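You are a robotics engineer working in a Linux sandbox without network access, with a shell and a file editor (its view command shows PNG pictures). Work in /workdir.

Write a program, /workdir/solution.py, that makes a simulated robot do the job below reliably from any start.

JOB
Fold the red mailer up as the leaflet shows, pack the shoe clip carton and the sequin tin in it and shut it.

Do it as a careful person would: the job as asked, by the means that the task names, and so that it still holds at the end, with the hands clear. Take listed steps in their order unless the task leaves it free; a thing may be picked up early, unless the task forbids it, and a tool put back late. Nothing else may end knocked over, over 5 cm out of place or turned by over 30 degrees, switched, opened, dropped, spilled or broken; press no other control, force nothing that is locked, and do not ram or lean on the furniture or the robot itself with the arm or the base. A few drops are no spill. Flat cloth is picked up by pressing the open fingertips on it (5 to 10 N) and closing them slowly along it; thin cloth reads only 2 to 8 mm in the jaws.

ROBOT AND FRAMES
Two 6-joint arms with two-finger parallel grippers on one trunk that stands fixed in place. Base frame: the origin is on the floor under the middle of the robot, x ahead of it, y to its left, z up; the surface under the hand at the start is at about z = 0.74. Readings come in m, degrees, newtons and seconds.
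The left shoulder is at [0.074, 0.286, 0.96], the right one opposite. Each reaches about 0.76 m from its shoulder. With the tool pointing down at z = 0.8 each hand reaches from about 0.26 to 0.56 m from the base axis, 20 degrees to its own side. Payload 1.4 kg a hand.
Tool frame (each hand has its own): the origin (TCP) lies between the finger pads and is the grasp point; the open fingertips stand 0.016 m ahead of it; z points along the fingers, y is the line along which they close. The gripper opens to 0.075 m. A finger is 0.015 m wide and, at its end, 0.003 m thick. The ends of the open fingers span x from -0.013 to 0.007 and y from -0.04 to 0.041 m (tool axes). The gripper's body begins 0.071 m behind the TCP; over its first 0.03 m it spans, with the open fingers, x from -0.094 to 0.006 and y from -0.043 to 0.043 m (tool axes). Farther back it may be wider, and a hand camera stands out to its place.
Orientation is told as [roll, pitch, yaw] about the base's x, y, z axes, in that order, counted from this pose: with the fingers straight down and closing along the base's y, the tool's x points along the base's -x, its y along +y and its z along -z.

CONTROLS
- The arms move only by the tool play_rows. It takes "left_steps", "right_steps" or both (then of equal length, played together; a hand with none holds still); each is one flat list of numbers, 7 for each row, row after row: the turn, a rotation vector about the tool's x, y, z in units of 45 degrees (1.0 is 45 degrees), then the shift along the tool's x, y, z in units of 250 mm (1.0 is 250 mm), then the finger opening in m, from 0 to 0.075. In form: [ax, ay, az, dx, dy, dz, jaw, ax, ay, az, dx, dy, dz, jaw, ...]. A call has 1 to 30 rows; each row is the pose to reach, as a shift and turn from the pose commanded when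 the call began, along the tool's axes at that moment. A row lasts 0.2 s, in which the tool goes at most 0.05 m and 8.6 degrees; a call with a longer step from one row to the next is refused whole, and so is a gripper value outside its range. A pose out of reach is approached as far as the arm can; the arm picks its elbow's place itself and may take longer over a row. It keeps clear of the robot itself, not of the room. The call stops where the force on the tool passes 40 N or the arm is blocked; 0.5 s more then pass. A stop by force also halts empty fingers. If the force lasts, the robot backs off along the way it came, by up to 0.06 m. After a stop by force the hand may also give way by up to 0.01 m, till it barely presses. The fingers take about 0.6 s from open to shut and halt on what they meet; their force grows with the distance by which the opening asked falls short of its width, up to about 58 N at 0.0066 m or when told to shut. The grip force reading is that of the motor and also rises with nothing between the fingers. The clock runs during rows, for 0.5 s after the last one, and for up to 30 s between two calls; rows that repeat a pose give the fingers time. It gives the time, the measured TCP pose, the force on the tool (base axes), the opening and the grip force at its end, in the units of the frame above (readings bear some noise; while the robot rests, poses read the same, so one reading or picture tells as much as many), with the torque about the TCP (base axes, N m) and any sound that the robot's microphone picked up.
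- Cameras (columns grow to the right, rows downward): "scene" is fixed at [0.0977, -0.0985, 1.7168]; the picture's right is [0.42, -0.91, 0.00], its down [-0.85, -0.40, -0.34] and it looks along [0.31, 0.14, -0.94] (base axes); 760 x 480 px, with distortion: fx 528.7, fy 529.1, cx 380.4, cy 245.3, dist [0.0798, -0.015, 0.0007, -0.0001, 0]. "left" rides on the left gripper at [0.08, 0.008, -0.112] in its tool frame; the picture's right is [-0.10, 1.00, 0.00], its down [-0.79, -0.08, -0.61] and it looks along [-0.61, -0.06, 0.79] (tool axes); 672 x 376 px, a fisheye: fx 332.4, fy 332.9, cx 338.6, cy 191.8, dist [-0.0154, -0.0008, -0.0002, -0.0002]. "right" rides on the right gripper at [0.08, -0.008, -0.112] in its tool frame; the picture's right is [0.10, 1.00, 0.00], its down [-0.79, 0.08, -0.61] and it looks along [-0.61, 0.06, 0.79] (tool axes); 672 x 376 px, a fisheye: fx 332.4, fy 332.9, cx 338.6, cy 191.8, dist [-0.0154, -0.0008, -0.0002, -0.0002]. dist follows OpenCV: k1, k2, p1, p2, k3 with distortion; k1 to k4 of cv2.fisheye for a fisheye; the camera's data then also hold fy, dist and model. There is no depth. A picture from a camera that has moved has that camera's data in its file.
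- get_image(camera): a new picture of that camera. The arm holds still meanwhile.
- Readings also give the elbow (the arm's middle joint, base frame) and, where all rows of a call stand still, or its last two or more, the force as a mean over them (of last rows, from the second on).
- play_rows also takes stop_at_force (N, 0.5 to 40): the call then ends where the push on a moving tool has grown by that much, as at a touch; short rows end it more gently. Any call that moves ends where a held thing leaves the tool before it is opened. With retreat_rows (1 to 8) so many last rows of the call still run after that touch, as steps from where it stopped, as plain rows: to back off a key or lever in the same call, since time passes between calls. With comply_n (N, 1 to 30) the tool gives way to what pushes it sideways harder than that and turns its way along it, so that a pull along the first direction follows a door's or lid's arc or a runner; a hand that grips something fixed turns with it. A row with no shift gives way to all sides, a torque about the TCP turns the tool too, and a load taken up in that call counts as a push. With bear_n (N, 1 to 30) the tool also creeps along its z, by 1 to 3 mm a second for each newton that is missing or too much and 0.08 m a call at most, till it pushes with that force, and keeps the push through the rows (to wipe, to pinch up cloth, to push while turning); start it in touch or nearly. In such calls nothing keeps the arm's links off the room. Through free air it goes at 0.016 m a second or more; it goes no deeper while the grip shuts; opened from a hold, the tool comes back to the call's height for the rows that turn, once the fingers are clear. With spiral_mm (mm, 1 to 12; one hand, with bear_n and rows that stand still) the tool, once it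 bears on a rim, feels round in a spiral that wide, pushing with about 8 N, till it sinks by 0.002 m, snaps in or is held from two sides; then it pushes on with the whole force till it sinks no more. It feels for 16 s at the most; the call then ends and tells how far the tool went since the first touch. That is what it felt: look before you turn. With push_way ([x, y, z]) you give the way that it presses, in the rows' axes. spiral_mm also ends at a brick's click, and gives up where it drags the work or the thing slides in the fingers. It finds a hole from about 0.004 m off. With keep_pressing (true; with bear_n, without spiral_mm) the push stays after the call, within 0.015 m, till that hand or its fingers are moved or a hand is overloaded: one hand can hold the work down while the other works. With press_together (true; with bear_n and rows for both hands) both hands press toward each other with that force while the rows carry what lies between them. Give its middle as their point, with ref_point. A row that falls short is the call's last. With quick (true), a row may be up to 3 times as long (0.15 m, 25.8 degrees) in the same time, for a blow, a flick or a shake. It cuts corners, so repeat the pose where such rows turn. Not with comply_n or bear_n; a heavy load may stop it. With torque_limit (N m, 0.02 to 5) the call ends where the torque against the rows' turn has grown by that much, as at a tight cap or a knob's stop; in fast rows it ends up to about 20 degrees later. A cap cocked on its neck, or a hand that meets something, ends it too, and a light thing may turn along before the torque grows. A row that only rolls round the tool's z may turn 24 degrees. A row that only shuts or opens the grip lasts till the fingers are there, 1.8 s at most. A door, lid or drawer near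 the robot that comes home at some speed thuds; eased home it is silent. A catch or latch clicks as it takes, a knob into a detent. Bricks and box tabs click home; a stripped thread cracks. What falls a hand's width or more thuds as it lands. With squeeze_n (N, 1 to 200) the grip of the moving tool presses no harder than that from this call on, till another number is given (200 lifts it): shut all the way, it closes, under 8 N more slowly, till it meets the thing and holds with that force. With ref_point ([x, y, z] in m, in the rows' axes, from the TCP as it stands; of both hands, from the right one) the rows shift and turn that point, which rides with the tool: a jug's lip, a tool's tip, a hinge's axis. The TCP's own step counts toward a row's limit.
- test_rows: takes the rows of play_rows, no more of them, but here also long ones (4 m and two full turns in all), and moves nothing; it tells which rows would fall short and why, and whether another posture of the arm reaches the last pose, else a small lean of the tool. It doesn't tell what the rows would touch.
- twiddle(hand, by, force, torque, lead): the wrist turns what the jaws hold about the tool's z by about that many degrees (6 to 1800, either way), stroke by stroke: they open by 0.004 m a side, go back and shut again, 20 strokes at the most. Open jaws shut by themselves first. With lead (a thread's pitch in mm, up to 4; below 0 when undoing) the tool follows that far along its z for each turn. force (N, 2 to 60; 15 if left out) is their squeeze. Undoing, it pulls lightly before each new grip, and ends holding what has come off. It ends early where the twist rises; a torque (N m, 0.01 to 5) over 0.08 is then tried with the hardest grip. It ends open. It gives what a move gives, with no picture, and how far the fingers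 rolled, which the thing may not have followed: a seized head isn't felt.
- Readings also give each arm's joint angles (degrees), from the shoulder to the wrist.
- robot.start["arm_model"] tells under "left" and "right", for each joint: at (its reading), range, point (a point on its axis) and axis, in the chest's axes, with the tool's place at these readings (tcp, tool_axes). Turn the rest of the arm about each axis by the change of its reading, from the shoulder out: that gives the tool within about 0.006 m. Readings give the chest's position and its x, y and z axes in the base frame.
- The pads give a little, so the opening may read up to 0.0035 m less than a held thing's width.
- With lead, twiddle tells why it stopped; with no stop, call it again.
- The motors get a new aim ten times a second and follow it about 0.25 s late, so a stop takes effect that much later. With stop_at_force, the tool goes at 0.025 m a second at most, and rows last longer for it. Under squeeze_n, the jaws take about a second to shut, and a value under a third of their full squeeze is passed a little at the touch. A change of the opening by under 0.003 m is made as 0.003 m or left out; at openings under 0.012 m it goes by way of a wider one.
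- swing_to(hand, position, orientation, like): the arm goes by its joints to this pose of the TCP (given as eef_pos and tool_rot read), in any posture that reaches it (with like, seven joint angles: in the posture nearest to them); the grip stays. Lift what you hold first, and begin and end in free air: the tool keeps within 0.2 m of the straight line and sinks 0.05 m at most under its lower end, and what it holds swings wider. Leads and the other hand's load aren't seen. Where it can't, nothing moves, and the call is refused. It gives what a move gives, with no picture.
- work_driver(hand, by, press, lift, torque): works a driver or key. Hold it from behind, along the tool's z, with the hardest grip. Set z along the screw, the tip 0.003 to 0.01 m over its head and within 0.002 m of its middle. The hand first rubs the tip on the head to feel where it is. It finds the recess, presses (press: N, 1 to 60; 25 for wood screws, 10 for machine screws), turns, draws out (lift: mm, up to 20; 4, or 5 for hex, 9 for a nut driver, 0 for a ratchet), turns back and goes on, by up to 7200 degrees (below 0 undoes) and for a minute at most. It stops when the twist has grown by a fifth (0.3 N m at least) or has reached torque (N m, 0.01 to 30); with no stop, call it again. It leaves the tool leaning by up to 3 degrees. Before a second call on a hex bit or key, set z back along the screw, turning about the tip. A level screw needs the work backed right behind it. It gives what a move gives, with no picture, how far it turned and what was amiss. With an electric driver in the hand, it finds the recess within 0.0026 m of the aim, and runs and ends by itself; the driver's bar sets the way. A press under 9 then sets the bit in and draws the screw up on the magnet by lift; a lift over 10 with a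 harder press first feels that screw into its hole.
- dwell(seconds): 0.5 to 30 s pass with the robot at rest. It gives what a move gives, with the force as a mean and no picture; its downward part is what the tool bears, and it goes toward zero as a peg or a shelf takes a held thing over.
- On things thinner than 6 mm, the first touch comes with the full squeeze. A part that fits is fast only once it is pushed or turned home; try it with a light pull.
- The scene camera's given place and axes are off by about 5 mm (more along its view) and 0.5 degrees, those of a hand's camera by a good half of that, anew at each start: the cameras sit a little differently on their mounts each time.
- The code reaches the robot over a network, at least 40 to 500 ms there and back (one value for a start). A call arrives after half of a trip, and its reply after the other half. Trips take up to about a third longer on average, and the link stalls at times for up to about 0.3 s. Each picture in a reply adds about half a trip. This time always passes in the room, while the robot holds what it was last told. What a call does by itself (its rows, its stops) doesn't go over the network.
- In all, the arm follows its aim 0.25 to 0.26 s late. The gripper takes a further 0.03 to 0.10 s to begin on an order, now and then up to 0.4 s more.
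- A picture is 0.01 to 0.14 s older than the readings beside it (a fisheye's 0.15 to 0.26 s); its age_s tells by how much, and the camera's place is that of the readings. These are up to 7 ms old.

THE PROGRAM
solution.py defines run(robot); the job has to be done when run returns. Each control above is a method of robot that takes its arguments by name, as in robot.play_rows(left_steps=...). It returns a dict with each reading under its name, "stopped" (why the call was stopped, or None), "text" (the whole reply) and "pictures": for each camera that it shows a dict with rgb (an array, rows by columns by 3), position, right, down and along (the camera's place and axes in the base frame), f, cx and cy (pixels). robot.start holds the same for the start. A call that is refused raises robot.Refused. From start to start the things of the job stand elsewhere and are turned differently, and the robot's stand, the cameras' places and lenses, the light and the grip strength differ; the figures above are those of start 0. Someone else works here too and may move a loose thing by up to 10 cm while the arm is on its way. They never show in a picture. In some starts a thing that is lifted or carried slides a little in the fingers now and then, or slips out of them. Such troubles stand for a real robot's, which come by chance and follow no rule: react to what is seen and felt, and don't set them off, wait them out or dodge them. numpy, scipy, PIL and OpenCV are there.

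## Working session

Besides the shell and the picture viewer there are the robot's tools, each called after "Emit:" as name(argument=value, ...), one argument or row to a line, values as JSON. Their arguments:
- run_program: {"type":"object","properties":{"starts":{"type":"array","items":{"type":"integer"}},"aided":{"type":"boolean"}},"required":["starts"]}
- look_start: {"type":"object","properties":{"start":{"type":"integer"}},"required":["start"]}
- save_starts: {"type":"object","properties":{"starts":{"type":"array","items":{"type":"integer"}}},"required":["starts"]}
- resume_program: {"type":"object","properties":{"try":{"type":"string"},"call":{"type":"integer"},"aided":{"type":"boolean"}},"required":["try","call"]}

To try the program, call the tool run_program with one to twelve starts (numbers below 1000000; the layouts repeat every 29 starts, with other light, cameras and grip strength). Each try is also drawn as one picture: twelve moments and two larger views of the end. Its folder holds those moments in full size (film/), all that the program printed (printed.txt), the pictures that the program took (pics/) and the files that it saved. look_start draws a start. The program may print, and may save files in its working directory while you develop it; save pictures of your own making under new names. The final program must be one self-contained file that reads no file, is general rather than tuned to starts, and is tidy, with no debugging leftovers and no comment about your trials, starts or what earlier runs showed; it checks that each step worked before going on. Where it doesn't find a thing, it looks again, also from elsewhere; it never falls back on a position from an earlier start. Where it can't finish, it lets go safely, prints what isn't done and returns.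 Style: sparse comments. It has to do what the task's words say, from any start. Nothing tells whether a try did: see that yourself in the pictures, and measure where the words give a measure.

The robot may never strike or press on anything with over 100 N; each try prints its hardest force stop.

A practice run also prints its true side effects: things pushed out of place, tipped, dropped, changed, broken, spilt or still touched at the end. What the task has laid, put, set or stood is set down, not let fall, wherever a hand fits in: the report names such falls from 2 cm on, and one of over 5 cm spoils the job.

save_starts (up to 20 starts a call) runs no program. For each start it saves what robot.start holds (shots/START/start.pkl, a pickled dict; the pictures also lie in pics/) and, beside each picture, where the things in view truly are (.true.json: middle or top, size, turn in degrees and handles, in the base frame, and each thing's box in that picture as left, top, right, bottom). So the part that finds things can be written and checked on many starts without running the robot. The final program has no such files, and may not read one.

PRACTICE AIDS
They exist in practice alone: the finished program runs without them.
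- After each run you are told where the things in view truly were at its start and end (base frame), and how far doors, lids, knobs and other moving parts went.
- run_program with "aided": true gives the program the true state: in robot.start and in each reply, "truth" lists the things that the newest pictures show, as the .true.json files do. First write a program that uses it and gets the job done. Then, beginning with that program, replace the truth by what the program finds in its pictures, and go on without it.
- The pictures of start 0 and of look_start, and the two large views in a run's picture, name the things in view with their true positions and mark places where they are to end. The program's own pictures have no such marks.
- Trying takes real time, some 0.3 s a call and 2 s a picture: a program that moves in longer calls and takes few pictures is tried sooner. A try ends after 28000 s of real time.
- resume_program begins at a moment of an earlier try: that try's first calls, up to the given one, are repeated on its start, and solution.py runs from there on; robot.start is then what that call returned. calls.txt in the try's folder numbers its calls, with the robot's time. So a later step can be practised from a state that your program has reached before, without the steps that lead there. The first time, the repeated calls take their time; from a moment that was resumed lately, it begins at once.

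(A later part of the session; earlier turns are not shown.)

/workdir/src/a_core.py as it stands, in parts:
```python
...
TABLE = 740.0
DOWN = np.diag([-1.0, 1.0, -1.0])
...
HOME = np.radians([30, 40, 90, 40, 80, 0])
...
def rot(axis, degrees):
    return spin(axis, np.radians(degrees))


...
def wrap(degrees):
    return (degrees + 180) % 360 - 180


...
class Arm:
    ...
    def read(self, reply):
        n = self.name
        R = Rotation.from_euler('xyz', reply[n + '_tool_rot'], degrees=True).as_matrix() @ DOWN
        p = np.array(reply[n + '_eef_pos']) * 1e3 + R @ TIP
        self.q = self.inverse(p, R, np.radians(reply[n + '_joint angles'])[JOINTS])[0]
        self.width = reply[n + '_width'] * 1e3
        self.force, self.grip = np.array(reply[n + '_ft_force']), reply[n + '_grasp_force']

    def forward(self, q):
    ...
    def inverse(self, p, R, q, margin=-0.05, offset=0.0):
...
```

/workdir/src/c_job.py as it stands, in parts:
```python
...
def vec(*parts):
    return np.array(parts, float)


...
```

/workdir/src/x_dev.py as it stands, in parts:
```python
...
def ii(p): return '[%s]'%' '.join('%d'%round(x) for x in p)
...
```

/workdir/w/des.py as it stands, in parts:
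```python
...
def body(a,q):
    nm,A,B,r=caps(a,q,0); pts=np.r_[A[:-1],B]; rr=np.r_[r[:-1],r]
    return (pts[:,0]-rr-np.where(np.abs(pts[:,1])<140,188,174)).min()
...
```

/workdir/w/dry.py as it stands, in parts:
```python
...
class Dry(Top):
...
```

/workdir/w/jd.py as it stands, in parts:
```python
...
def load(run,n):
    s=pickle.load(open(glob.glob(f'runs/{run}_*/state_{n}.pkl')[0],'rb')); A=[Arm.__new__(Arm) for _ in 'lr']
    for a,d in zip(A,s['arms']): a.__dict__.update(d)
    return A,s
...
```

```bash
cd /workdir; python -c "
import cv2,numpy as np,glob
f=sorted(glob.glob('runs/065_start9/pics/*.png'))
a=cv2.imread(f[-1])
cv2.imwrite('w/m0.png',cv2.resize(a,None,fx=1.6,fy=1.6,interpolation=cv2.INTER_CUBIC))"; python - <<'EOF'
import json,glob,pickle
s=pickle.load(open('/workdir/runs/065_start9/state_357.pkl','rb'))
for k,x in s['truth'].items():
    if any(w in k for w in('lid','tuck','tin','carton','inside')): print(x)
EOF
```

```text
{'name': 'shoe clip carton', 'centre': [0.395, -0.337, 0.748], 'size': [0.095, 0.048, 0.017], 'yaw': -159.0, 'tilt': 0, 'foot_top_z': [0.74, 0.757]}
{'name': 'red mailer inside', 'top': [0.432, 0.02, 0.743], 'size': [0.132, 0.076], 'yaw': -93.0}
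{'name': 'sequin tin', 'centre': [0.462, 0.327, 0.748], 'size': [0.053, 0.053, 0.017], 'yaw': -85.0, 'tilt': 0, 'foot_top_z': [0.74, 0.757]}
{'name': 'red mailer right lid wing', 'centre': [0.477, -0.081, 0.851], 'handles': [[0.476, -0.102, 0.861]], 'moves': 'turns', 'axis': [-0.03, 0.0, -1.0], 'pivot': [0.478, -0.06, 0.849], 'now': 0.8, 'shut_open': [90.0, 0.0]}
{'name': 'red mailer left lid wing', 'centre': [0.486, 0.116, 0.851], 'handles': [[0.487, 0.136, 0.861]], 'moves': 'turns', 'axis': [0.03, 0.0, 1.0], 'pivot': [0.486, 0.094, 0.849], 'now': 0.9, 'shut_open': [90.0, 0.0]}
{'name': 'red mailer lid', 'centre': [0.482, 0.017, 0.85], 'moves': 'turns', 'axis': [-0.05, -1.0, 0.0], 'pivot': [0.48, 0.017, 0.8], 'now': -0.5, 'shut_open': [90.0, 0.0]}
{'name': 'red mailer tuck flap', 'centre': [0.484, 0.017, 0.926], 'handles': [[0.485, 0.017, 0.944]], 'moves': 'turns', 'axis': [-0.05, -1.0, 0.0], 'pivot': [0.483, 0.017, 0.9], 'now': -1.0, 'shut_open': [90.0, 0.0]}
```

View /workdir/w/m0.png

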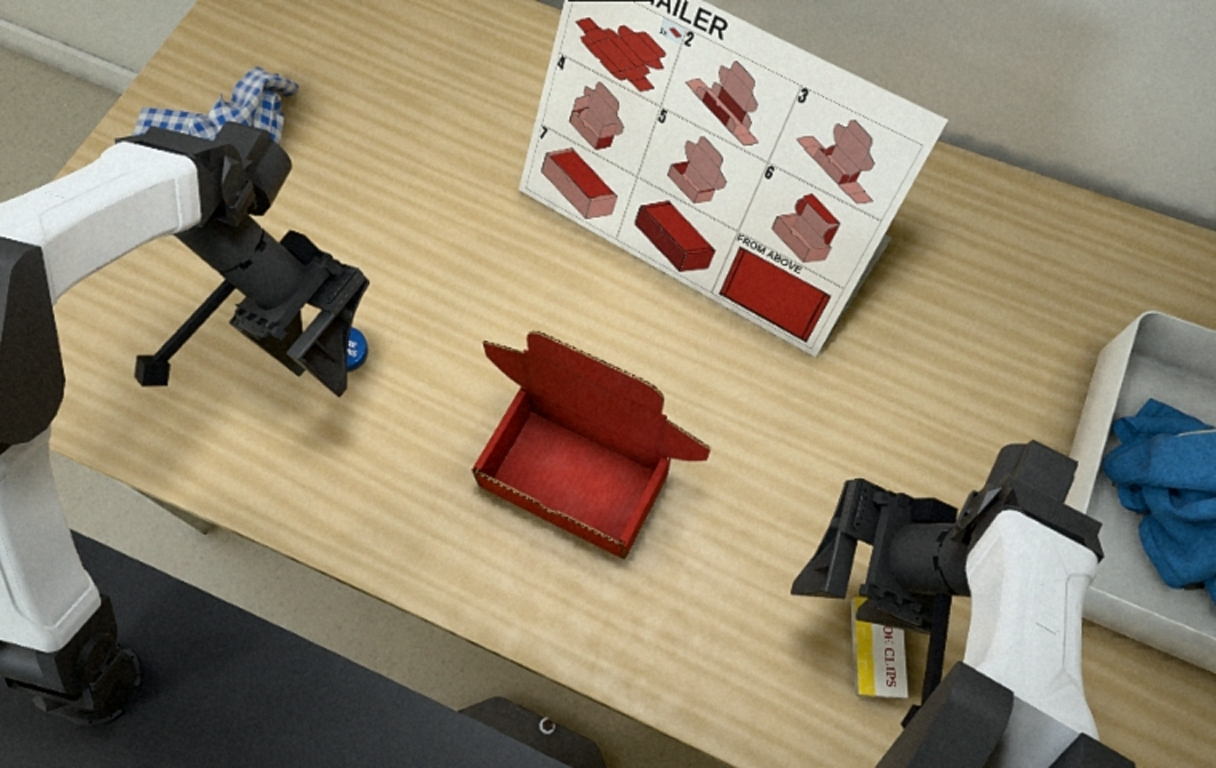

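```bash
cd /workdir && cat > w/d20.py <<'EOF'
exec(open('w/dry.py').read())
import json,glob
g=Dry((400,0,0))
for a in g.arms: a.errors[:]=0
for n in range(29):
    T={}
    for f in glob.glob('shots/%d/pics/*.true.json'%n):
        t=json.load(open(f)); t=t if isinstance(t,list) else [v for v in t.values() if isinstance(v,list)][0]
        for x in t:
            if isinstance(x,dict): T[x['name']]=x
    o='%2d'%n
    m=T['red mailer']; o+=' M'+ii([m['centre'][0]*1e3,m['centre'][1]*1e3,wrap(m['yaw']+90)])
    for k,a in('shoe clip carton',R),('sequin tin',L):
        if k not in T: o+=' none'; continue
        c=np.array(T[k]['centre'])*1e3; best=[]
        for lean in 0,15,-15,30,-30,45,-45:
            for yaw in (T[k]['yaw'],T[k]['yaw']+180) if a is R else (0,-30,-60):
                Rt=rot(Z,yaw)@rot(Y,-lean)@DOWN; q,ms=a.inverse(vec(c[0],c[1],TABLE+4),Rt,HOME,.15); wr=a.forward(q)[3]
                ext=np.linalg.norm(wr[2]-wr[1])+np.linalg.norm(wr[3]-wr[2])-np.linalg.norm(wr[3]-wr[1])
                if ms<1 and body(a,q)>10: best.append((-min(ext,50),abs(lean),lean,ext))
        b=min(best) if best else None
        o+=' %s%s y%.0f %s'%(k[:2],ii(c[:2]),T[k]['yaw'],'lean%d ext%.0f'%b[2:] if b else 'NONE')
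    print(o)
EOF
python w/d20.py
```

```text
 0 M[334 -85 10] sh[344 -351] y165 lean0 ext201 se[370 195] y-64 lean0 ext163
 1 M[305 20 -14] sh[412 -326] y68 lean0 ext165 se[393 295] y-112 lean0 ext157
 2 M[435 -92 -11] sh[517 -404] y-3 lean15 ext89 se[481 206] y-104 lean0 ext60
 3 M[429 121 -19] sh[463 -220] y52 lean0 ext89 se[465 395] y-94 lean0 ext75
 4 M[475 -55 39] sh[548 -405] y-132 lean-30 ext98 se[507 264] y-60 lean0 ext59
 5 M[474 -1 -21] sh[481 -412] y129 lean0 ext62 se[493 251] y-76 lean0 ext55
 6 M[481 -85 0] sh[569 -346] y46 lean30 ext78 se[539 191] y-94 lean15 ext59
 7 M[392 59 -1] sh[505 -282] y-129 lean0 ext59 se[476 313] y-119 lean0 ext74
 8 M[344 -78 -15] sh[424 -365] y110 lean0 ext140 se[445 215] y-113 lean0 ext97
 9 M[381 36 5] sh[395 -337] y-159 lean0 ext157 se[462 338] y-87 lean0 ext87
10 M[474 -57 -22] sh[477 -355] y-98 lean0 ext111 se[507 218] y-77 lean0 ext50
11 M[476 -13 21] sh[530 -300] y-31 lean15 ext84 se[498 303] y-63 lean0 ext52
12 M[479 -153 -23] sh[482 -505] y-138 lean0 ext80 se[446 175] y-97 lean0 ext85
13 M[474 -22 9] sh[516 -354] y-148 lean15 ext93 se[497 255] y-104 lean0 ext51
14 M[327 -20 -23] sh[359 -271] y-92 lean0 ext224 se[401 363] y-82 lean0 ext144
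15 M[344 13 29] sh[451 -297] y67 lean0 ext124 se[421 323] y-93 lean0 ext128
16 M[361 74 31] sh[434 -329] y158 lean0 ext117 se[464 335] y-70 lean0 ext85
17 M[435 -45 6] sh[483 -359] y161 lean0 ext64 se[458 248] y-83 lean0 ext89
18 M[391 64 6] sh[460 -330] y160 lean0 ext91 se[469 316] y-79 lean0 ext81
19 M[432 -6 -16] sh[393 -347] y107 lean0 ext177 se[396 259] y-75 lean0 ext152
20 M[417 18 -26] sh[514 -321] y-44 lean15 ext97 se[516 252] y-116 lean15 ext89
21 M[487 84 -20] sh[501 -304] y-144 lean0 ext57 se[552 377] y-61 lean15 ext55
22 M[352 -65 25] sh[437 -381] y172 lean0 ext105 se[457 228] y-68 lean0 ext87
23 M[427 -97 -48] sh[412 -420] y-164 lean0 ext125 se[442 244] y-65 lean0 ext104
24 M[436 -59 -8] sh[492 -345] y-6 lean0 ext56 se[473 285] y-121 lean0 ext77
25 M[406 47 -27] sh[427 -261] y-15 lean0 ext124 se[466 338] y-84 lean0 ext83
26 M[452 -48 31] sh[510 -447] y-150 lean15 ext77 se[477 259] y-126 lean0 ext71
27 M[446 -19 -1] sh[442 -406] y-102 lean0 ext132 se[474 296] y-107 lean0 ext76
28 M[401 121 -32] sh[497 -279] y21 lean0 ext55 se[463 408] y-69 lean0 ext74
```

```bash
cd /workdir; ls; wc -l src/*; cat mk; ls w | tr '\n' ' '; ls runs | tail -5
```

```text
__pycache__
mk
old
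pics
runs
shots
solution.py
src
start0
w
  337 src/a_core.py
  315 src/b_vis.py
  216 src/c_job.py
  244 src/d_fold.py
   79 src/x_dev.py
 1191 total
cat src/a_core.py src/b_vis.py src/c_job.py src/d_fold.py src/x_dev.py $1 > solution.py
[ -n "$2" ] && echo "STATE='$(base64 -w0 runs/$2_*/state_$3.pkl)'" >> solution.py
python -m py_compile solution.py
a.py an10.py an11.py an12.py an13.py an14.py an15.py an16.py an17.py an18.py an19.py an2.py an20.py an3.py an4.py an5.py an6.py an7.py an8.py an9.py body.npy caps.npy chk.py coll.pkl d1.py d10.py d11.py d12.py d13.py d14.py d15.py d16.py d17.py d18.py d19.py d2.py d20.py d3.py d4.py d5.py d6.py d7.py d8.py d9.py des.py dry.py e1.py e10.py e11.py e12.py e13.py e14.py e15.py e16.py e17.py e18.py e19.py e2.py e20.py e21.py e22.py e23.py e24.py e25.py e26.py e27.py e28.py e29.py e3.py e30.py e31.py e32.py e33.py e34.py e35.py e36.py e37.py e38.py e39.py e4.py e40.py e41.py e42.py e43.py e44.py e5.py e6.py e7.py e8.py e9.py fr.pkl geo.py jd.py kin.py leaf0.png lib0.py m0.png m1.png m2.png m3.png mont.py o.png off.py place.py poses.pkl rect.png refit.py s_back.py s_ear.py setup.py top.py v.png vis0.py 061_start9
062_start9
063_start9
064_start9
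065_start9
```

```bash
cd /workdir; cat src/a_core.py src/b_vis.py
```

```text
from functools import partial

import cv2
import numpy as np
from scipy.ndimage import map_coordinates
from scipy.spatial.distance import cdist
from scipy.spatial.transform import Rotation

# Millimetres, newtons and degrees throughout; only joint vectors are in radians.
X, Y, Z = np.eye(3)
TABLE = 740.0
DOWN = np.diag([-1.0, 1.0, -1.0])
TIP = np.array([0.0, 0.0, 16.0])
OPEN = 75.0
JOINTS = [0, 1, 3, 4, 5, 6]
STIFFNESS = np.array([80e3, 80e3, 80e3, 10e3, 10e3, 10e3])
LAG = np.array([0, 0, 0, 0.4, 0.4, 0.4])
SLACK = np.radians([[0.38, 1.2, 0.72, 0.77, 0.85, 0.65], [0.38, 1.7, 0.9, 0.82, 1.15, 0.67]])
PLAY = np.radians([0.16, 0.12, 0, 0, 0.1, 0.04])
SAG = np.radians([0, 0.07, 0, 0.33, 0.2, 0]) * 14e-3
MOUNT = {'left': ([80.1, 7.8, -127.6], [-28.45, -31.37, 91.77]),
         'right': ([79.9, -7.8, -127.6], [-30.57, -27.72, 81.09])}
HOME = np.radians([30, 40, 90, 40, 80, 0])


def make_balls():
    """An arm as rows of: link (hand, wrist, wrist, forearm), centre, side of the jaws it rides on, radius."""
    rods = [(0, (-3, -33, -86), (-3, 33, -86), 0, 10), (0, (-84, -33, -86), (-84, 33, -86), 0, 10),
            (0, (-44, 0, -115), (-44, 0, -170), 0, 29), (0, (82, 2, -137), (82, 10, -137), 0, 16),
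            (0, (0, 0, -132), (70, 6, -132), 0, 9), (1, (1, 5, 35), (42, 6, 31), 0, 34),
            (2, (79, -2, -85), (78, 0, -55), 0, 26), (2, (5, -11, -5), (-20, 22, 20), 0, 38),
            (2, (0, 0, 0), (63, 10, -15), 0, 18), (3, (17, -30, 45), (230, 10, 15), 0, 30)]
    for s in (-1, 1):
        rods += [(0, (2, s, -3), (0, 14 * s, -70), s, 4), (0, (-2, s, -4), (-70, 12 * s, -62), s, 4),
                 (0, (-10, 4 * s, -22), (-35, 14 * s, -66), s, 5), (0, (-4, 34 * s, -86), (-84, 34 * s, -86), 0, 10)]
    return np.array([(link, *p, s, r) for link, a, b, s, r in rods
                     for p in np.linspace(a, b, int(np.linalg.norm(np.subtract(a, b)) / max(r, 10)) + 2)])


BALLS = make_balls()


class Failed(Exception):
    pass


def spin(axis, angle):
    x, y, z = axis
    c, s = np.cos(angle), np.sin(angle)
    k = 1 - c
    return np.array([[c + x * x * k, x * y * k - z * s, x * z * k + y * s],
                     [x * y * k + z * s, c + y * y * k, y * z * k - x * s],
                     [x * z * k - y * s, y * z * k + x * s, c + z * z * k]])


def rot(axis, degrees):
    return spin(axis, np.radians(degrees))


def exp(degrees):
    angle = np.linalg.norm(degrees)
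    return rot(np.asarray(degrees) / angle, angle) if angle > 1e-10 else np.eye(3)


def log(R):
    w = np.array([R[2, 1] - R[1, 2], R[0, 2] - R[2, 0], R[1, 0] - R[0, 1]]) / 2
    s, c = np.linalg.norm(w), (np.trace(R) - 1) / 2
    if c < -0.9:
        return Rotation.from_matrix(R).as_rotvec(degrees=True)
    return np.degrees(w * np.arctan2(s, c) / s if s > 1e-12 else w)


def wrap(degrees):
    return (degrees + 180) % 360 - 180


def stance(yaw=0.0, lean=0.0, toward=0.0):
    """Tool axes: fingers down, turned by yaw, the wrist leaning toward a bearing."""
    a = np.radians(toward)
    return rot([-np.sin(a), np.cos(a), 0], lean) @ rot(Z, yaw) @ DOWN


def aimed(way, across):
    """Tool axes: fingers along way, closing as nearly as may be along across."""
    y = across - (across @ way) * way
    y /= np.linalg.norm(y)
    return np.c_[np.cross(y, way), y, way]


class Arm:
    """Kinematics of the fingertips.

    errors: joint offsets (6), shift (3) and tilt (2) of the stand, camera mount (6), local rest (6).
    """

    def __init__(self, start, name):
        model = start['arm_model'][name]
        chest = np.array(start['chest position'])
        self.name, self.side = name, 1 if name == 'left' else -1
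        self.zero = np.radians(model['at'])[JOINTS]
        self.limits = np.radians(model['range'])[JOINTS]
        self.points = (np.array(model['point'])[JOINTS] + chest) * 1e3
        axes = np.array(model['axis'])[JOINTS]
        self.axes = axes / np.linalg.norm(axes, axis=1)[:, None]
        self.tool = Rotation.from_matrix(np.array(model['tool_axes']).T).as_matrix()
        self.tip = (np.array(model['tcp']) + chest) * 1e3 + self.tool @ TIP
        self.errors = np.zeros(23)
        self.slack = self.usual = SLACK
        self.lead = np.zeros(6)
        self.load = np.zeros(6)
        self.read(start)
        self.sent = self.q.copy()
        self.adrift = True
        self.aim = self.pose()
        self.jaw = min(self.width, OPEN)

    def read(self, reply):
        n = self.name
        R = Rotation.from_euler('xyz', reply[n + '_tool_rot'], degrees=True).as_matrix() @ DOWN
        p = np.array(reply[n + '_eef_pos']) * 1e3 + R @ TIP
        self.q = self.inverse(p, R, np.radians(reply[n + '_joint angles'])[JOINTS])[0]
        self.width = reply[n + '_width'] * 1e3
        self.force, self.grip = np.array(reply[n + '_ft_force']), reply[n + '_grasp_force']

    def forward(self, q):
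        R, t = np.eye(3), np.zeros(3)
        axes, points = np.empty((6, 3)), np.empty((6, 3))
        for i in range(6):
            axes[i], points[i] = R @ self.axes[i], R @ self.points[i] + t
            R = R @ spin(self.axes[i], q[i] - self.zero[i])
            t = points[i] - R @ self.points[i]
        return R @ self.tip + t, R @ self.tool, axes, points

    def torques(self, q, load):
        p, _, axes, points = self.forward(q)
        return np.cross(axes, p - points) @ load[:3] + axes @ load[3:]

    def burden(self, q):
        """How the joints' friction grows with the weight that they bear."""
        p, R, axes, points = self.forward(q)
        centre = p - 130 * R[:, 2]
        return np.array([1, 0.15 + abs(np.cross(axes[1], points[2] + points[3] + centre - 3 * points[1])[2]) / 1100,
                         1, 1, 0.75 + abs(np.cross(axes[4], centre - points[4])[2]) / 130, 1])

    def band(self, q):
        """How far each joint's command has to run ahead of it."""
        return self.lead * np.where(self.lead > 0, *self.slack) * self.burden(q)

    def lacking(self):
        """The push that would take the fingertips the rest of the way to their aim."""
        J = np.array([self.torques(self.q, np.r_[e, 0, 0, 0]) for e in np.eye(3)])
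        return np.linalg.solve(J / STIFFNESS @ J.T, self.aim[0] - self.pose()[0])

    def inverse(self, p, R, q, margin=-0.05, offset=0.0):
        low, high = self.limits[:, 0] + margin, self.limits[:, 1] - margin
        for _ in range(40):
            at, turn, axes, points = self.forward(q + offset)
            miss = np.r_[p - at, 100 * np.radians(log(R @ turn.T))]
            if miss @ miss < 1e-4:
                break
            J = np.vstack([np.cross(axes, at - points).T, 100 * axes.T])
            pull = J.T @ miss
            J[:, ((q <= low) & (pull < 0)) | ((q >= high) & (pull > 0))] = 0
            step = np.linalg.solve(J.T @ J + 10 * np.eye(6), J.T @ miss)
            if np.abs(step).max() < 1e-5:
                break
            q = np.clip(q + step * min(1, 0.4 / np.abs(step).max()), low, high)
        return q, np.linalg.norm(miss)

    def offset(self, q, errors):
        p, R, axes, points = self.forward(q)
        return np.radians(errors[:6]) - SAG * np.cross(axes, p - 130 * R[:, 2] - points)[:, 2]

    def pose(self, q=None, errors=None):
        """Where the fingertips truly are."""
        q = self.q - PLAY * self.lead if q is None else q
        e = self.errors if errors is None else errors
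        p, R = self.forward(q + self.offset(q, e))[:2]
        tilt = exp([e[9], e[10], 0])
        return self.points[0] + tilt @ (p - self.points[0]) + e[6:9] + e[17:20], exp(e[20:]) @ tilt @ R

    def solve(self, p, R, q):
        e = self.errors
        tilt = exp([e[9], e[10], 0])
        p = self.points[0] + tilt.T @ (p - self.points[0] - e[6:9] - e[17:20])
        return self.inverse(p, tilt.T @ exp(e[20:]).T @ R, q, 0.045, self.offset(q, e))

    def balls(self, q, jaw, true=False):
        p, R, axes, points = self.forward(q + self.offset(q, self.errors) * true)
        s, d = self.side, (points[3] - points[2]) / np.linalg.norm(points[3] - points[2])
        frames = np.array([R * [1, s, 1]] + [np.c_[x, y, z] for x, y, z in (
            (s * axes[4], np.cross(axes[4], R[:, 2]), -R[:, 2]),
            (s * axes[4], s * axes[3], s * np.cross(axes[4], axes[3])), (d, s * axes[3], np.cross(d, axes[3])))])
        link = BALLS[:, 0].astype(int)
        local = BALLS[:, 1:4] + BALLS[:, 4:5] * jaw / 2 * Y
        origins = np.array([p, *points[[5, 3, 2]]]) + (self.pose(q)[0] - p) * true
        return np.einsum('nij,nj->ni', frames[link], local) + origins[link]

    def camera(self, p, R, errors):
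        place, turn = MOUNT[self.name]
        return p + R @ (place + errors[11:14]), R @ exp(errors[14:17]) @ exp(turn)


class To:
    """A waypoint of the fingertips; what is left out stays. load is a push, or a push and a moment."""

    def __init__(self, p=None, R=None, jaw=None, load=None, step=None):
        self.p, self.R, self.jaw, self.step = p, R, jaw, step
        self.load = None if load is None else np.r_[load, np.zeros(6)][:6]


class Rig:
    def __init__(self, robot):
        self.robot = robot
        self.left, self.right = self.arms = [Arm(robot.start, n) for n in ('left', 'right')]
        self.heard = ''

    def note(self, reply):
        for arm in self.arms:
            arm.read(reply)
        self.heard += ' '.join(line for line in reply['text'].split('\n')
                               if not line.startswith(('clock', 'left_', 'right_', 'chest', 'left joints', 'right joints')))
        return reply

    def wait(self, seconds=0.5):
        self.note(self.robot.dwell(seconds=seconds))

    def anchor(self, arm):
        """Make the commanded pose known again, in free air."""
        q = arm.q
        p, R = arm.forward(q)[:2]
        self.note(self.robot.swing_to(
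            hand=arm.name, position=((p - R @ TIP) / 1e3).tolist(),
            orientation=Rotation.from_matrix(R @ DOWN).as_euler('xyz', degrees=True).tolist()))
        arm.sent, arm.adrift = q, False
        arm.lead, arm.load, arm.aim = np.zeros(6), np.zeros(6), arm.pose()

    def sample(self, paths, step):
        last = {arm: (*arm.aim, arm.jaw, arm.load) for arm in paths}
        rows = {arm: [] for arm in paths}
        for i in range(max(map(len, paths.values()))):
            goal, count = {}, 1
            for arm, path in paths.items():
                w = path[i] if i < len(path) else To()
                goal[arm] = [old if new is None else new
                             for old, new in zip(last[arm], (w.p, w.R, w.jaw, w.load))]
                pace = w.step or step
                far = np.linalg.norm(goal[arm][0] - last[arm][0]) / pace
                turn = np.linalg.norm(log(last[arm][1].T @ goal[arm][1])) / min(7, pace / 2)
                count = max(count, int(np.ceil(max(far, turn) - 0.05)))
            for arm in paths:
                (p, R, _, load), (p1, R1, jaw, load1) = last[arm], goal[arm]
                w = log(R.T @ R1)
                rows[arm] += [(p + (p1 - p) * f, R @ exp(w * f), jaw, load + (load1 - load) * f)
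                              for f in np.arange(1, count + 1) / count]
            last = goal
        return rows

    def move(self, paths, step=30.0, hold=0, **options):
        """Play the waypoints, leading each joint by its friction's dead band."""
        rows = self.sample(paths, step)
        wanted, plan = {}, {arm: [] for arm in paths}
        for arm in paths:
            q, wanted[arm], arm.miss = arm.q, [], 0
            for p, R, _, _ in rows[arm]:
                q, miss = arm.solve(p, R, q)
                arm.miss = max(arm.miss, miss)
                wanted[arm].append(q)
        at = {arm: arm.solve(*arm.aim, arm.q)[0] if arm.load.any() else arm.q for arm in paths}
        begin = dict(at)
        jaw = {arm: arm.jaw for arm in paths}
        push = {arm: arm.torques(arm.q, arm.load) / STIFFNESS for arm in paths}
        for k in range(len(rows[arm])):
            reverse = False
            for arm in paths:
                change = wanted[arm][k] - at[arm]
                lead = np.where(np.abs(change) > 0.002, np.sign(change), arm.lead)
                reverse |= bool(np.any((lead != arm.lead)[:3] & (np.abs(change)[:3] > 0.005)))
                arm.lead = lead
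            if reverse and step < 15:
                for arm in paths:
                    plan[arm].append((at[arm] + arm.band(at[arm]) + push[arm], jaw[arm]))
            for arm in paths:
                q = wanted[arm][k]
                ahead = LAG * (wanted[arm][min(k + 1, len(rows[arm]) - 1)] - q)
                at[arm] = np.where(np.abs(q - at[arm]) > 0.002, q, at[arm])
                jaw[arm], push[arm] = rows[arm][k][2], arm.torques(q, rows[arm][k][3]) / STIFFNESS
                plan[arm].append((at[arm] + arm.band(at[arm]) + arm.lead * PLAY + push[arm] + ahead, jaw[arm]))
        for arm in paths:
            plan[arm] += plan[arm][-1:] * hold
            p, R, arm.jaw, arm.load = rows[arm][-1]
            arm.aim, arm.travel = (p, R), wanted[arm][-1] - begin[arm]
        return self.play(plan, options)

    def play(self, plan, options):
        poses = {arm: [(arm.sent, arm.jaw)] for arm in plan}
        for k in range(len(next(iter(plan.values())))):
            parts = 1
            for arm in plan:
                (p, R), (p1, R1) = (arm.forward(q)[:2] for q in (poses[arm][-1][0], plan[arm][k][0]))
                parts = max(parts, np.linalg.norm(p1 - p - (R1 - R) @ TIP) / 46, np.linalg.norm(log(R.T @ R1)) / 8)
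            parts = int(np.ceil(parts))
            for arm in plan:
                q, (q1, jaw) = poses[arm][-1][0], plan[arm][k]
                q1 = np.clip(q1, arm.limits[:, 0] + 0.005, arm.limits[:, 1] - 0.005)
                poses[arm] += [(q + (q1 - q) * (i + 1) / parts, jaw) for i in range(parts)]
        for first in range(1, len(poses[arm]), 30):
            steps = {}
            for arm in plan:
                p0, R0 = arm.forward(arm.sent)[:2]
                steps[arm.name + '_steps'] = flat = []
                for arm.sent, jaw in poses[arm][first:first + 30]:
                    p, R = arm.forward(arm.sent)[:2]
                    flat += np.r_[log(R0.T @ R) / 45, R0.T @ (p - p0 - (R - R0) @ TIP) / 250, jaw / 1e3].tolist()
            reply = self.note(self.robot.play_rows(**steps, **options))
            short = [arm for arm in self.arms if reply['stopped'] or arm.name + ' hand out of reach' in reply['text']]
            for arm in short:
                arm.sent, arm.aim, arm.adrift = arm.q.copy(), arm.pose(), True
                arm.lead, arm.load = np.zeros(6), np.zeros(6)
            if short:
                return False
        return True

    def learn(self, arm):
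        """After a move through free air: adapt the dead bands to what was left over."""
        sure = (arm.travel * arm.lead > 0.002) & (arm.lead == [[1], [-1]])
        seen = np.clip((arm.sent - arm.q) * arm.lead / arm.burden(arm.q), 0.002, 0.045)
< truncated lines 328-356 >
..., cuts):
            count = int(np.linalg.norm(d) / 4) if kind != '-' else 0
            points += [a + d * (i + 0.5) / count for i in range(count)]
            normals += [n] * count
            cut += [kind == 'c'] * count
        self.rim, self.rim_normals = np.reshape(points, (-1, 3)), np.reshape(normals, (-1, 3))
        self.cut = np.array(cut, bool)


def make_panels():
    def both(half):
        return half + [(u, -v) for u, v in half[::-1]]

    panels = [
        Panel('base', None, (0, 0), (1, 0), both([(-51.5, 88.2), (51.5, 88.2)]), 'ffff'),
        Panel('front', 'base', (-51.5, 0), (-1, 0), both([(-110, 11), (-110, 85), (-51.5, 85)]), 'cfffc-'),
        Panel('back', 'base', (51.5, 0), (1, 0), both([(51.5, 85), (110.2, 85)]), 'ffff'),
        Panel('lid', 'back', (110.2, 0), (1, 0), both([(110.2, 77.2), (210, 77.2)]), 'fff-'),
        Panel('tuck', 'lid', (210, 0), (1, 0), both([(210, 72.4), (245, 72.1), (257, 65.3), (263, 52)]), 'ccccccc-')]
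    for s, side in (1, 'left '), (-1, 'right '):
        def add(name, parent, v, outline, cuts):
            parent = parent if parent in ('base', 'front', 'back', 'lid') else side + parent
            panels.append(Panel(side + name, parent, (0, s * v), (0, s), [(u, s * w) for u, w in outline], cuts))

        ear = [(54.5, 85), (55.8, 132.2), (92, 132.2), (106.7, 108), (108.2, 85)]
        add('front ear', 'front', 85, [(-u, v) for u, v in ear], 'cccc-')
        add('back ear', 'back', 85, ear, 'cccc-')
        add('outer', 'base', 88.2, [(-52.4, 88.2), (-52.4, 147.3), (52.4, 147.3), (52.4, 88.2)], 'cfc-')
        add('top', 'outer', 147.3, [(-48, 147.3), (-48, 154.1), (48, 154.1), (48, 147.3)], 'cfc-')
        add('inner', 'top', 154.1, [(-47.8, 154.1), (-45.8, 211.4), (-11, 211.4), (11, 211.4), (45.8, 211.4),
                                    (47.8, 154.1)], 'cc-cc-')
        add('wing', 'lid', 77.2, [(113, 77.2), (114, 82), (124, 101), (138, 116.8), (160, 126.5), (186, 126.5),
                                  (203, 77.2)], '-ccccc-')
    return {panel.name: panel for panel in panels}


PANELS = make_panels()
CREASES = list(PANELS)[1:]


def unfold(place, angles):
    """The pose (R, t) of every panel, for the base's place (x, y, yaw) and the creases' angles."""
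    poses = {'base': (rot(Z, place[2]), np.array([place[0], place[1], TABLE + CARD / 2]))}
    for name, angle in zip(CREASES, angles):
        panel = PANELS[name]
        R, t = poses[panel.parent]
        turned = R @ rot(panel.axis, angle)
        poses[name] = turned, t + (R - turned) @ panel.pivot
    return poses


def hand_hulls(p, R, jaw, side):
    """Convex parts of a hand, as corner points."""
    def block(xs, ys, zs):
        return [(x, y, z) for x in xs for y in ys for z in zs]

    parts = [block((-94, 6), (-43, 43), (-75, -96)), block((-73, -15), (-29, 29), (-96, -200)),
             block((64, 98), (8 * side - 16, 8 * side + 16), (-122, -156)) + block((0,), (-10, 10), (-125, -145))]
    for s in (-1, 1):
        y = s * jaw / 2
        parts.append(block((-5, 6), (y, y + 3 * s), (0,)) + block((-50, 6), (y, y + 11 * s), (-40,))
                     + block((-80, 6), (y, y + 22 * s), (-65, -75)))
    return [p + np.array(part) @ R.T for part in parts]


class View:
    APEX = np.array([[6.0, -39.6, -0.2], [6.0, 39.6, -0.2]])

    def __init__(self, picture, arm=None):
        self.data, self.arm, self.rgb = picture, arm, picture['rgb']
        if arm:
            self.q, self.width = arm.q - PLAY * arm.lead, arm.width
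        self.given = np.array(picture['position']) * 1e3, Rotation.from_matrix(
            np.array([picture['right'], picture['down'], picture['along']]).T).as_matrix()
        image = self.rgb.astype(np.float32) + 6
        self.redness = np.clip(3 * (0.72 - image[..., 1] / image[..., 0]), 0, 1)
        self.light = np.log(image[..., 0])

    def camera(self, errors):
        if self.arm:
            return self.arm.camera(*self.arm.pose(self.q, errors), errors)
        return self.given[0] + errors[:3], exp(errors[3:]) @ self.given[1]

    def lens(self, q):
        d = self.data
        k = d['dist']
        if d['model'] == 'fisheye':
            r = np.hypot(q[..., 0], q[..., 1]) + 1e-12
            t = np.arctan2(r, q[..., 2])
            t2 = t * t
            s = t * (1 + t2 * (k[0] + t2 * (k[1] + t2 * (k[2] + t2 * k[3])))) / r
            x, y = q[..., 0] * s, q[..., 1] * s
        else:
            z = np.maximum(q[..., 2], 1.0)
            a, b = q[..., 0] / z, q[..., 1] / z
            r2 = np.minimum(a * a + b * b, 2.0)
            s = 1 + r2 * (k[0] + r2 * (k[1] + r2 * k[4]))
            x = a * s + 2 * k[2] * a * b + k[3] * (r2 + 2 * a * a)
            y = b * s + k[2] * (r2 + 2 * b * b) + 2 * k[3] * a * b
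        return np.stack([d['f'] * x + d['cx'], d['fy'] * y + d['cy']], -1)

    def project(self, points):
        return self.lens((points - self.c) @ self.C)

    def apexes(self, errors):
        c, C = self.arm.camera(np.zeros(3), np.eye(3), errors)
        return self.lens((self.APEX - c) @ C)

    def fingertips(self):
        """Pixels of the two open fingertips, or None."""
        if not self.arm or self.width < OPEN - 1:
            return None
        found = []
        for x, y in np.round(self.apexes(np.zeros(23))).astype(int):
            patch = cv2.resize(self.rgb[y - 28:y + 32, x - 28:x + 28].max(2).astype(np.float32),
                               None, fx=4, fy=4, interpolation=cv2.INTER_CUBIC)
            dark, light = np.percentile(patch[-40:], 8), np.percentile(patch[:60], 25)
            labels = cv2.connectedComponents((patch < (dark + light) / 2).astype(np.uint8))[1]
            ys, xs = np.nonzero(labels == np.bincount(labels[-1], minlength=2)[1:].argmax() + 1)
            if light - dark < 40 or not len(ys):
                return None
            span = xs[ys == ys.min() + 8]
            if ys.min() < 4 or not 0 < len(span) < 50:
                return None
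            found.append([x - 28.5 + (span.mean() + 0.5) / 4, y - 28.5 + ys.min() / 4])
        return np.array(found)

    def screen(self, arms):
        """Mark the pixels that the robot's own parts cover."""
        self.covered = np.zeros(self.light.shape, np.uint8)
        ball = np.array([(x, y, z) for x in (-30, 30) for y in (-30, 30) for z in (-30, 30)])
        for arm in arms:
            p, R = arm.pose()
            hulls = hand_hulls(p, R, arm.width, arm.side)
            joints = arm.forward(arm.q)[3]
            if arm is self.arm:
                hulls = hulls[:1] + hulls[3:]
            else:
                hulls += [np.r_[a + ball, b + ball] for a, b in zip(joints[1:5], joints[2:])]
            for hull in hulls:
                hull = ((hull[:, None] + hull) / 2).reshape(-1, 3)
                hull = hull[(hull - self.c) @ self.C[:, 2] > 10]
                if len(hull):
                    cv2.fillConvexPoly(self.covered, cv2.convexHull(self.project(hull).astype(np.int32)), 1)
        self.covered = cv2.dilate(self.covered, np.ones((9, 9), np.uint8)).astype(np.float32)

    def edges(self, poses, names):
        """The visible edge points of the red faces, with their pixels and outward pixel normals."""
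        P, N, T, owner, cut = [], [], [], [], []
        for name in names:
            panel, (R, t) = PANELS[name], poses[name]
            facing = (self.c - t - R @ panel.outline.mean(0)) @ R[:, 2]
            if abs(facing) < 8:
                continue
            P.append((panel.rim + np.sign(facing) * CARD / 2 * Z) @ R.T + t)
            N.append(panel.rim_normals @ R.T)
            T.append(np.cross(R[:, 2], N[-1]))
            owner += [list(PANELS).index(name)] * len(panel.rim)
            cut.append(panel.cut)
        if not P:
            return None
        P, N, T, cut, owner = *map(np.concatenate, (P, N, T, cut)), np.array(owner)
        uv = self.project(P)
        n = (self.project(P + T) - uv)[:, ::-1] * [1, -1]
        n /= np.linalg.norm(n, axis=1)[:, None] + 1e-9
        n *= np.sign(((self.project(P + N) - uv) * n).sum(1))[:, None]
        ray = P - self.c
        far = np.linalg.norm(ray, axis=1)
        across = np.cross(T, ray / far[:, None])
        across *= np.sign((across * N).sum(1))[:, None]
        hidden = self.depth(P - across, poses) < far - 3
        backed = np.isfinite(self.depth(P + 2.5 * across, poses))
        pale = cut & (-(N * ray).sum(1) / far * CARD * self.data['f'] / far > 1.5)
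        pixel = np.clip(uv.round().astype(int), 0, np.array(self.light.shape[::-1]) - 1)
        ok = ~hidden & (np.abs(pixel - uv).max(1) < 1) & (self.covered[pixel[:, 1], pixel[:, 0]] == 0)
        ok &= ray @ self.C[:, 2] > 0
        return P[ok], uv[ok], n[ok], owner[ok], (pale | ~backed)[ok]

    def depth(self, points, poses):
        """How far the rays through these points run till they meet the mailer."""
        rays = points - self.c
        rays /= np.linalg.norm(rays, axis=1)[:, None]
        nearest = np.full(len(rays), np.inf)
        for name, panel in PANELS.items():
            R, t = poses[name]
            eye, ways = (self.c - t) @ R, rays @ R
            far = (np.sign(eye[2]) * CARD / 2 - eye[2]) / (ways[:, 2] + 1e-12)
            spot = eye + far[:, None] * ways
            inside = (spot @ panel.normals.T < (panel.outline * panel.normals).sum(1) + 0.3).all(1) & (far > 0)
            nearest = np.where(inside, np.minimum(nearest, far), nearest)
        return nearest

    def contrast(self, uv, n, clear, s):
        """How much each place along the normals looks like the edge of a red face."""
        def sample(image, shift):
            at = uv[:, None] + (s + shift)[..., None] * n[:, None]
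            return map_coordinates(image, at[..., ::-1].transpose(2, 0, 1), order=1, cval=np.nan)

        inside, outside = sample(self.redness, -1.2), sample(self.redness, 1.2)
        step = np.abs(sample(self.light, -1.2) - sample(self.light, 1.2))
        score = np.maximum(inside - outside, 0) + ~clear[:, None] * np.minimum(1.5 * step, 0.6) * inside * outside
        return np.nan_to_num(score * (sample(self.covered, 0) == 0))


class Belief:
    """One Kalman filter for the arms' and cameras' errors, the mailer's place and its creases."""
    SCENE, PLACE, ANGLES = slice(46, 52), slice(52, 55), slice(55, 55 + len(CREASES))
    LOCAL = np.array([0.7, 0.7, 0.5, 0.14, 0.14, 0.14])

    def __init__(self, arms):
        self.arms = arms
        spread = np.r_[0.5, 1.2, 0.7, 4, 2.5, 2.5, 20, 15, 15, 0.7, 1, 3, 3, 3, 0.35, 0.35, 0.35, self.LOCAL]
        self.P = np.diag(np.r_[spread, spread, 5, 5, 7, 0.5, 0.5, 0.5, 10, 10, 3, np.full(len(CREASES), 0.3)] ** 2)
        self.x = np.zeros(len(self.P))
        for arm in arms:
            part = self.part(arm)
            arm.errors = self.x[part]
            H = self.slopes(lambda e: arm.pose(np.radians([25, 35, 90, 55, 85, 0]), e)[0], arm.errors)
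            gain = self.P[part, part] @ H.T
            self.P[part, part] -= gain @ np.linalg.solve(H @ gain + 8 ** 2 * np.eye(3), gain.T)
        self.place, self.angles = self.x[self.PLACE], self.x[self.ANGLES]

    def part(self, arm):
        return slice(0, 23) if arm is self.arms[0] else slice(23, 46) if arm else self.SCENE

    @staticmethod
    def slopes(function, x):
        zero = function(x)
        return np.array([(function(x + d) - zero) * 100 for d in np.eye(len(x)) / 100]).T

    def reset(self, index, value, spread):
        self.P[index, :] = self.P[:, index] = 0
        index = np.arange(len(self.x))[index]
        self.x[index], self.P[index, index] = value, np.square(spread)

    def sensitivity(self, view, poses, P, uv, n, owner):
        """How far each edge pixel moves along its normal with each number of the state."""
        g = np.array([((view.project(P + d) - uv) * n).sum(1) * 10 for d in np.eye(3) / 10]).T
        part = self.part(view.arm)

        def camera(e):
            c, C = view.camera(e)
            return np.r_[c, np.radians(log(C @ view.C.T))]

        H = np.zeros((len(P), len(self.x)))
        H[:, part] = -np.c_[g, np.cross(P - view.c, g)] @ self.slopes(camera, self.x[part])
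        H[:, self.PLACE] = np.c_[g[:, :2], np.radians(np.cross(P - poses['base'][1], g)[:, 2])]
        for i, name in enumerate(PANELS):
            own = owner == i
            while name != 'base' and own.any():
                panel, (R, t) = PANELS[name], poses[name]
                lever = np.cross(P[own] - t - R @ panel.pivot, g[own]) @ (R @ panel.axis)
                H[own, self.ANGLES.start + CREASES.index(name)] = np.radians(lever)
                name = panel.parent
        return H

    def update(self, view):
        """Fit the state to a picture. Returns, for each panel, its matched and its expected edge points."""
        part = self.part(view.arm)
        if view.arm:
            self.reset(slice(part.stop - 6, part.stop), 0, self.LOCAL)
        prior, firm = self.x.copy(), np.linalg.inv(self.P)
        base, pull = firm.copy(), np.zeros(len(prior))
        tips = view.fingertips()
        if tips is not None:
            H = np.zeros((4, len(prior)))
            H[:, part] = self.slopes(lambda e: view.apexes(e).ravel(), prior[part])
            base += H.T @ H
            pull = H.T @ (tips - view.apexes(prior[part])).ravel()
        view.c, view.C = view.camera(self.x[part])
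        view.screen(self.arms)
        for share in 1, 1, 0.6, 0.4, 0.25, 0.15, 0.08, 0.04, 0, 0:
            poses = unfold(self.place, self.angles)
            P, uv, n, owner, clear = view.edges(poses, PANELS)
            if len(P) < 10:
                self.x[:] = prior
                return np.zeros((2, len(PANELS)))
            H = self.sensitivity(view, poses, P, uv, n, owner)
            width = np.minimum(2.5 * np.sqrt(((H @ self.P) * H).sum(1)), 45) * share + 3
            s = np.arange(-width.max() - 1, width.max() + 1.1, 0.5)
            score = view.contrast(uv, n, clear, s)
            k = (score * (1 - 0.4 * np.abs(s) / width[:, None]) * (np.abs(s) < width[:, None])).argmax(1)
            k, i = np.clip(k, 1, len(s) - 2), np.arange(len(k))
            a, b, c = score[i, k - 1], score[i, k], score[i, k + 1]
            d = s[k] + 0.5 * np.clip(0.5 * (a - c) / (a - 2 * b + c - 1e-9), -1, 1)
            trust = (b > 0.2) * np.where(clear, 1, 0.3) / 1.5 ** 2
            change, scale = np.zeros(len(prior)), width / 4
            for _ in range(6):
                w = trust / (1 + ((d - H @ change) / scale) ** 2) / np.maximum(1, scale / 2)
                info = base + H.T @ (H * w[:, None])
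                change = np.linalg.solve(info, H.T @ (w * d) + pull - base @ (self.x - prior))
            self.x += change
            view.c, view.C = view.camera(self.x[part])
        self.P = np.linalg.inv(info)
        good = (trust > 0) & (np.abs(d - H @ change) < 1.5)
        view.fit = uv, good, clear
        return np.array([np.bincount(owner[clear & m], minlength=len(PANELS)) for m in (good, clear)])
```

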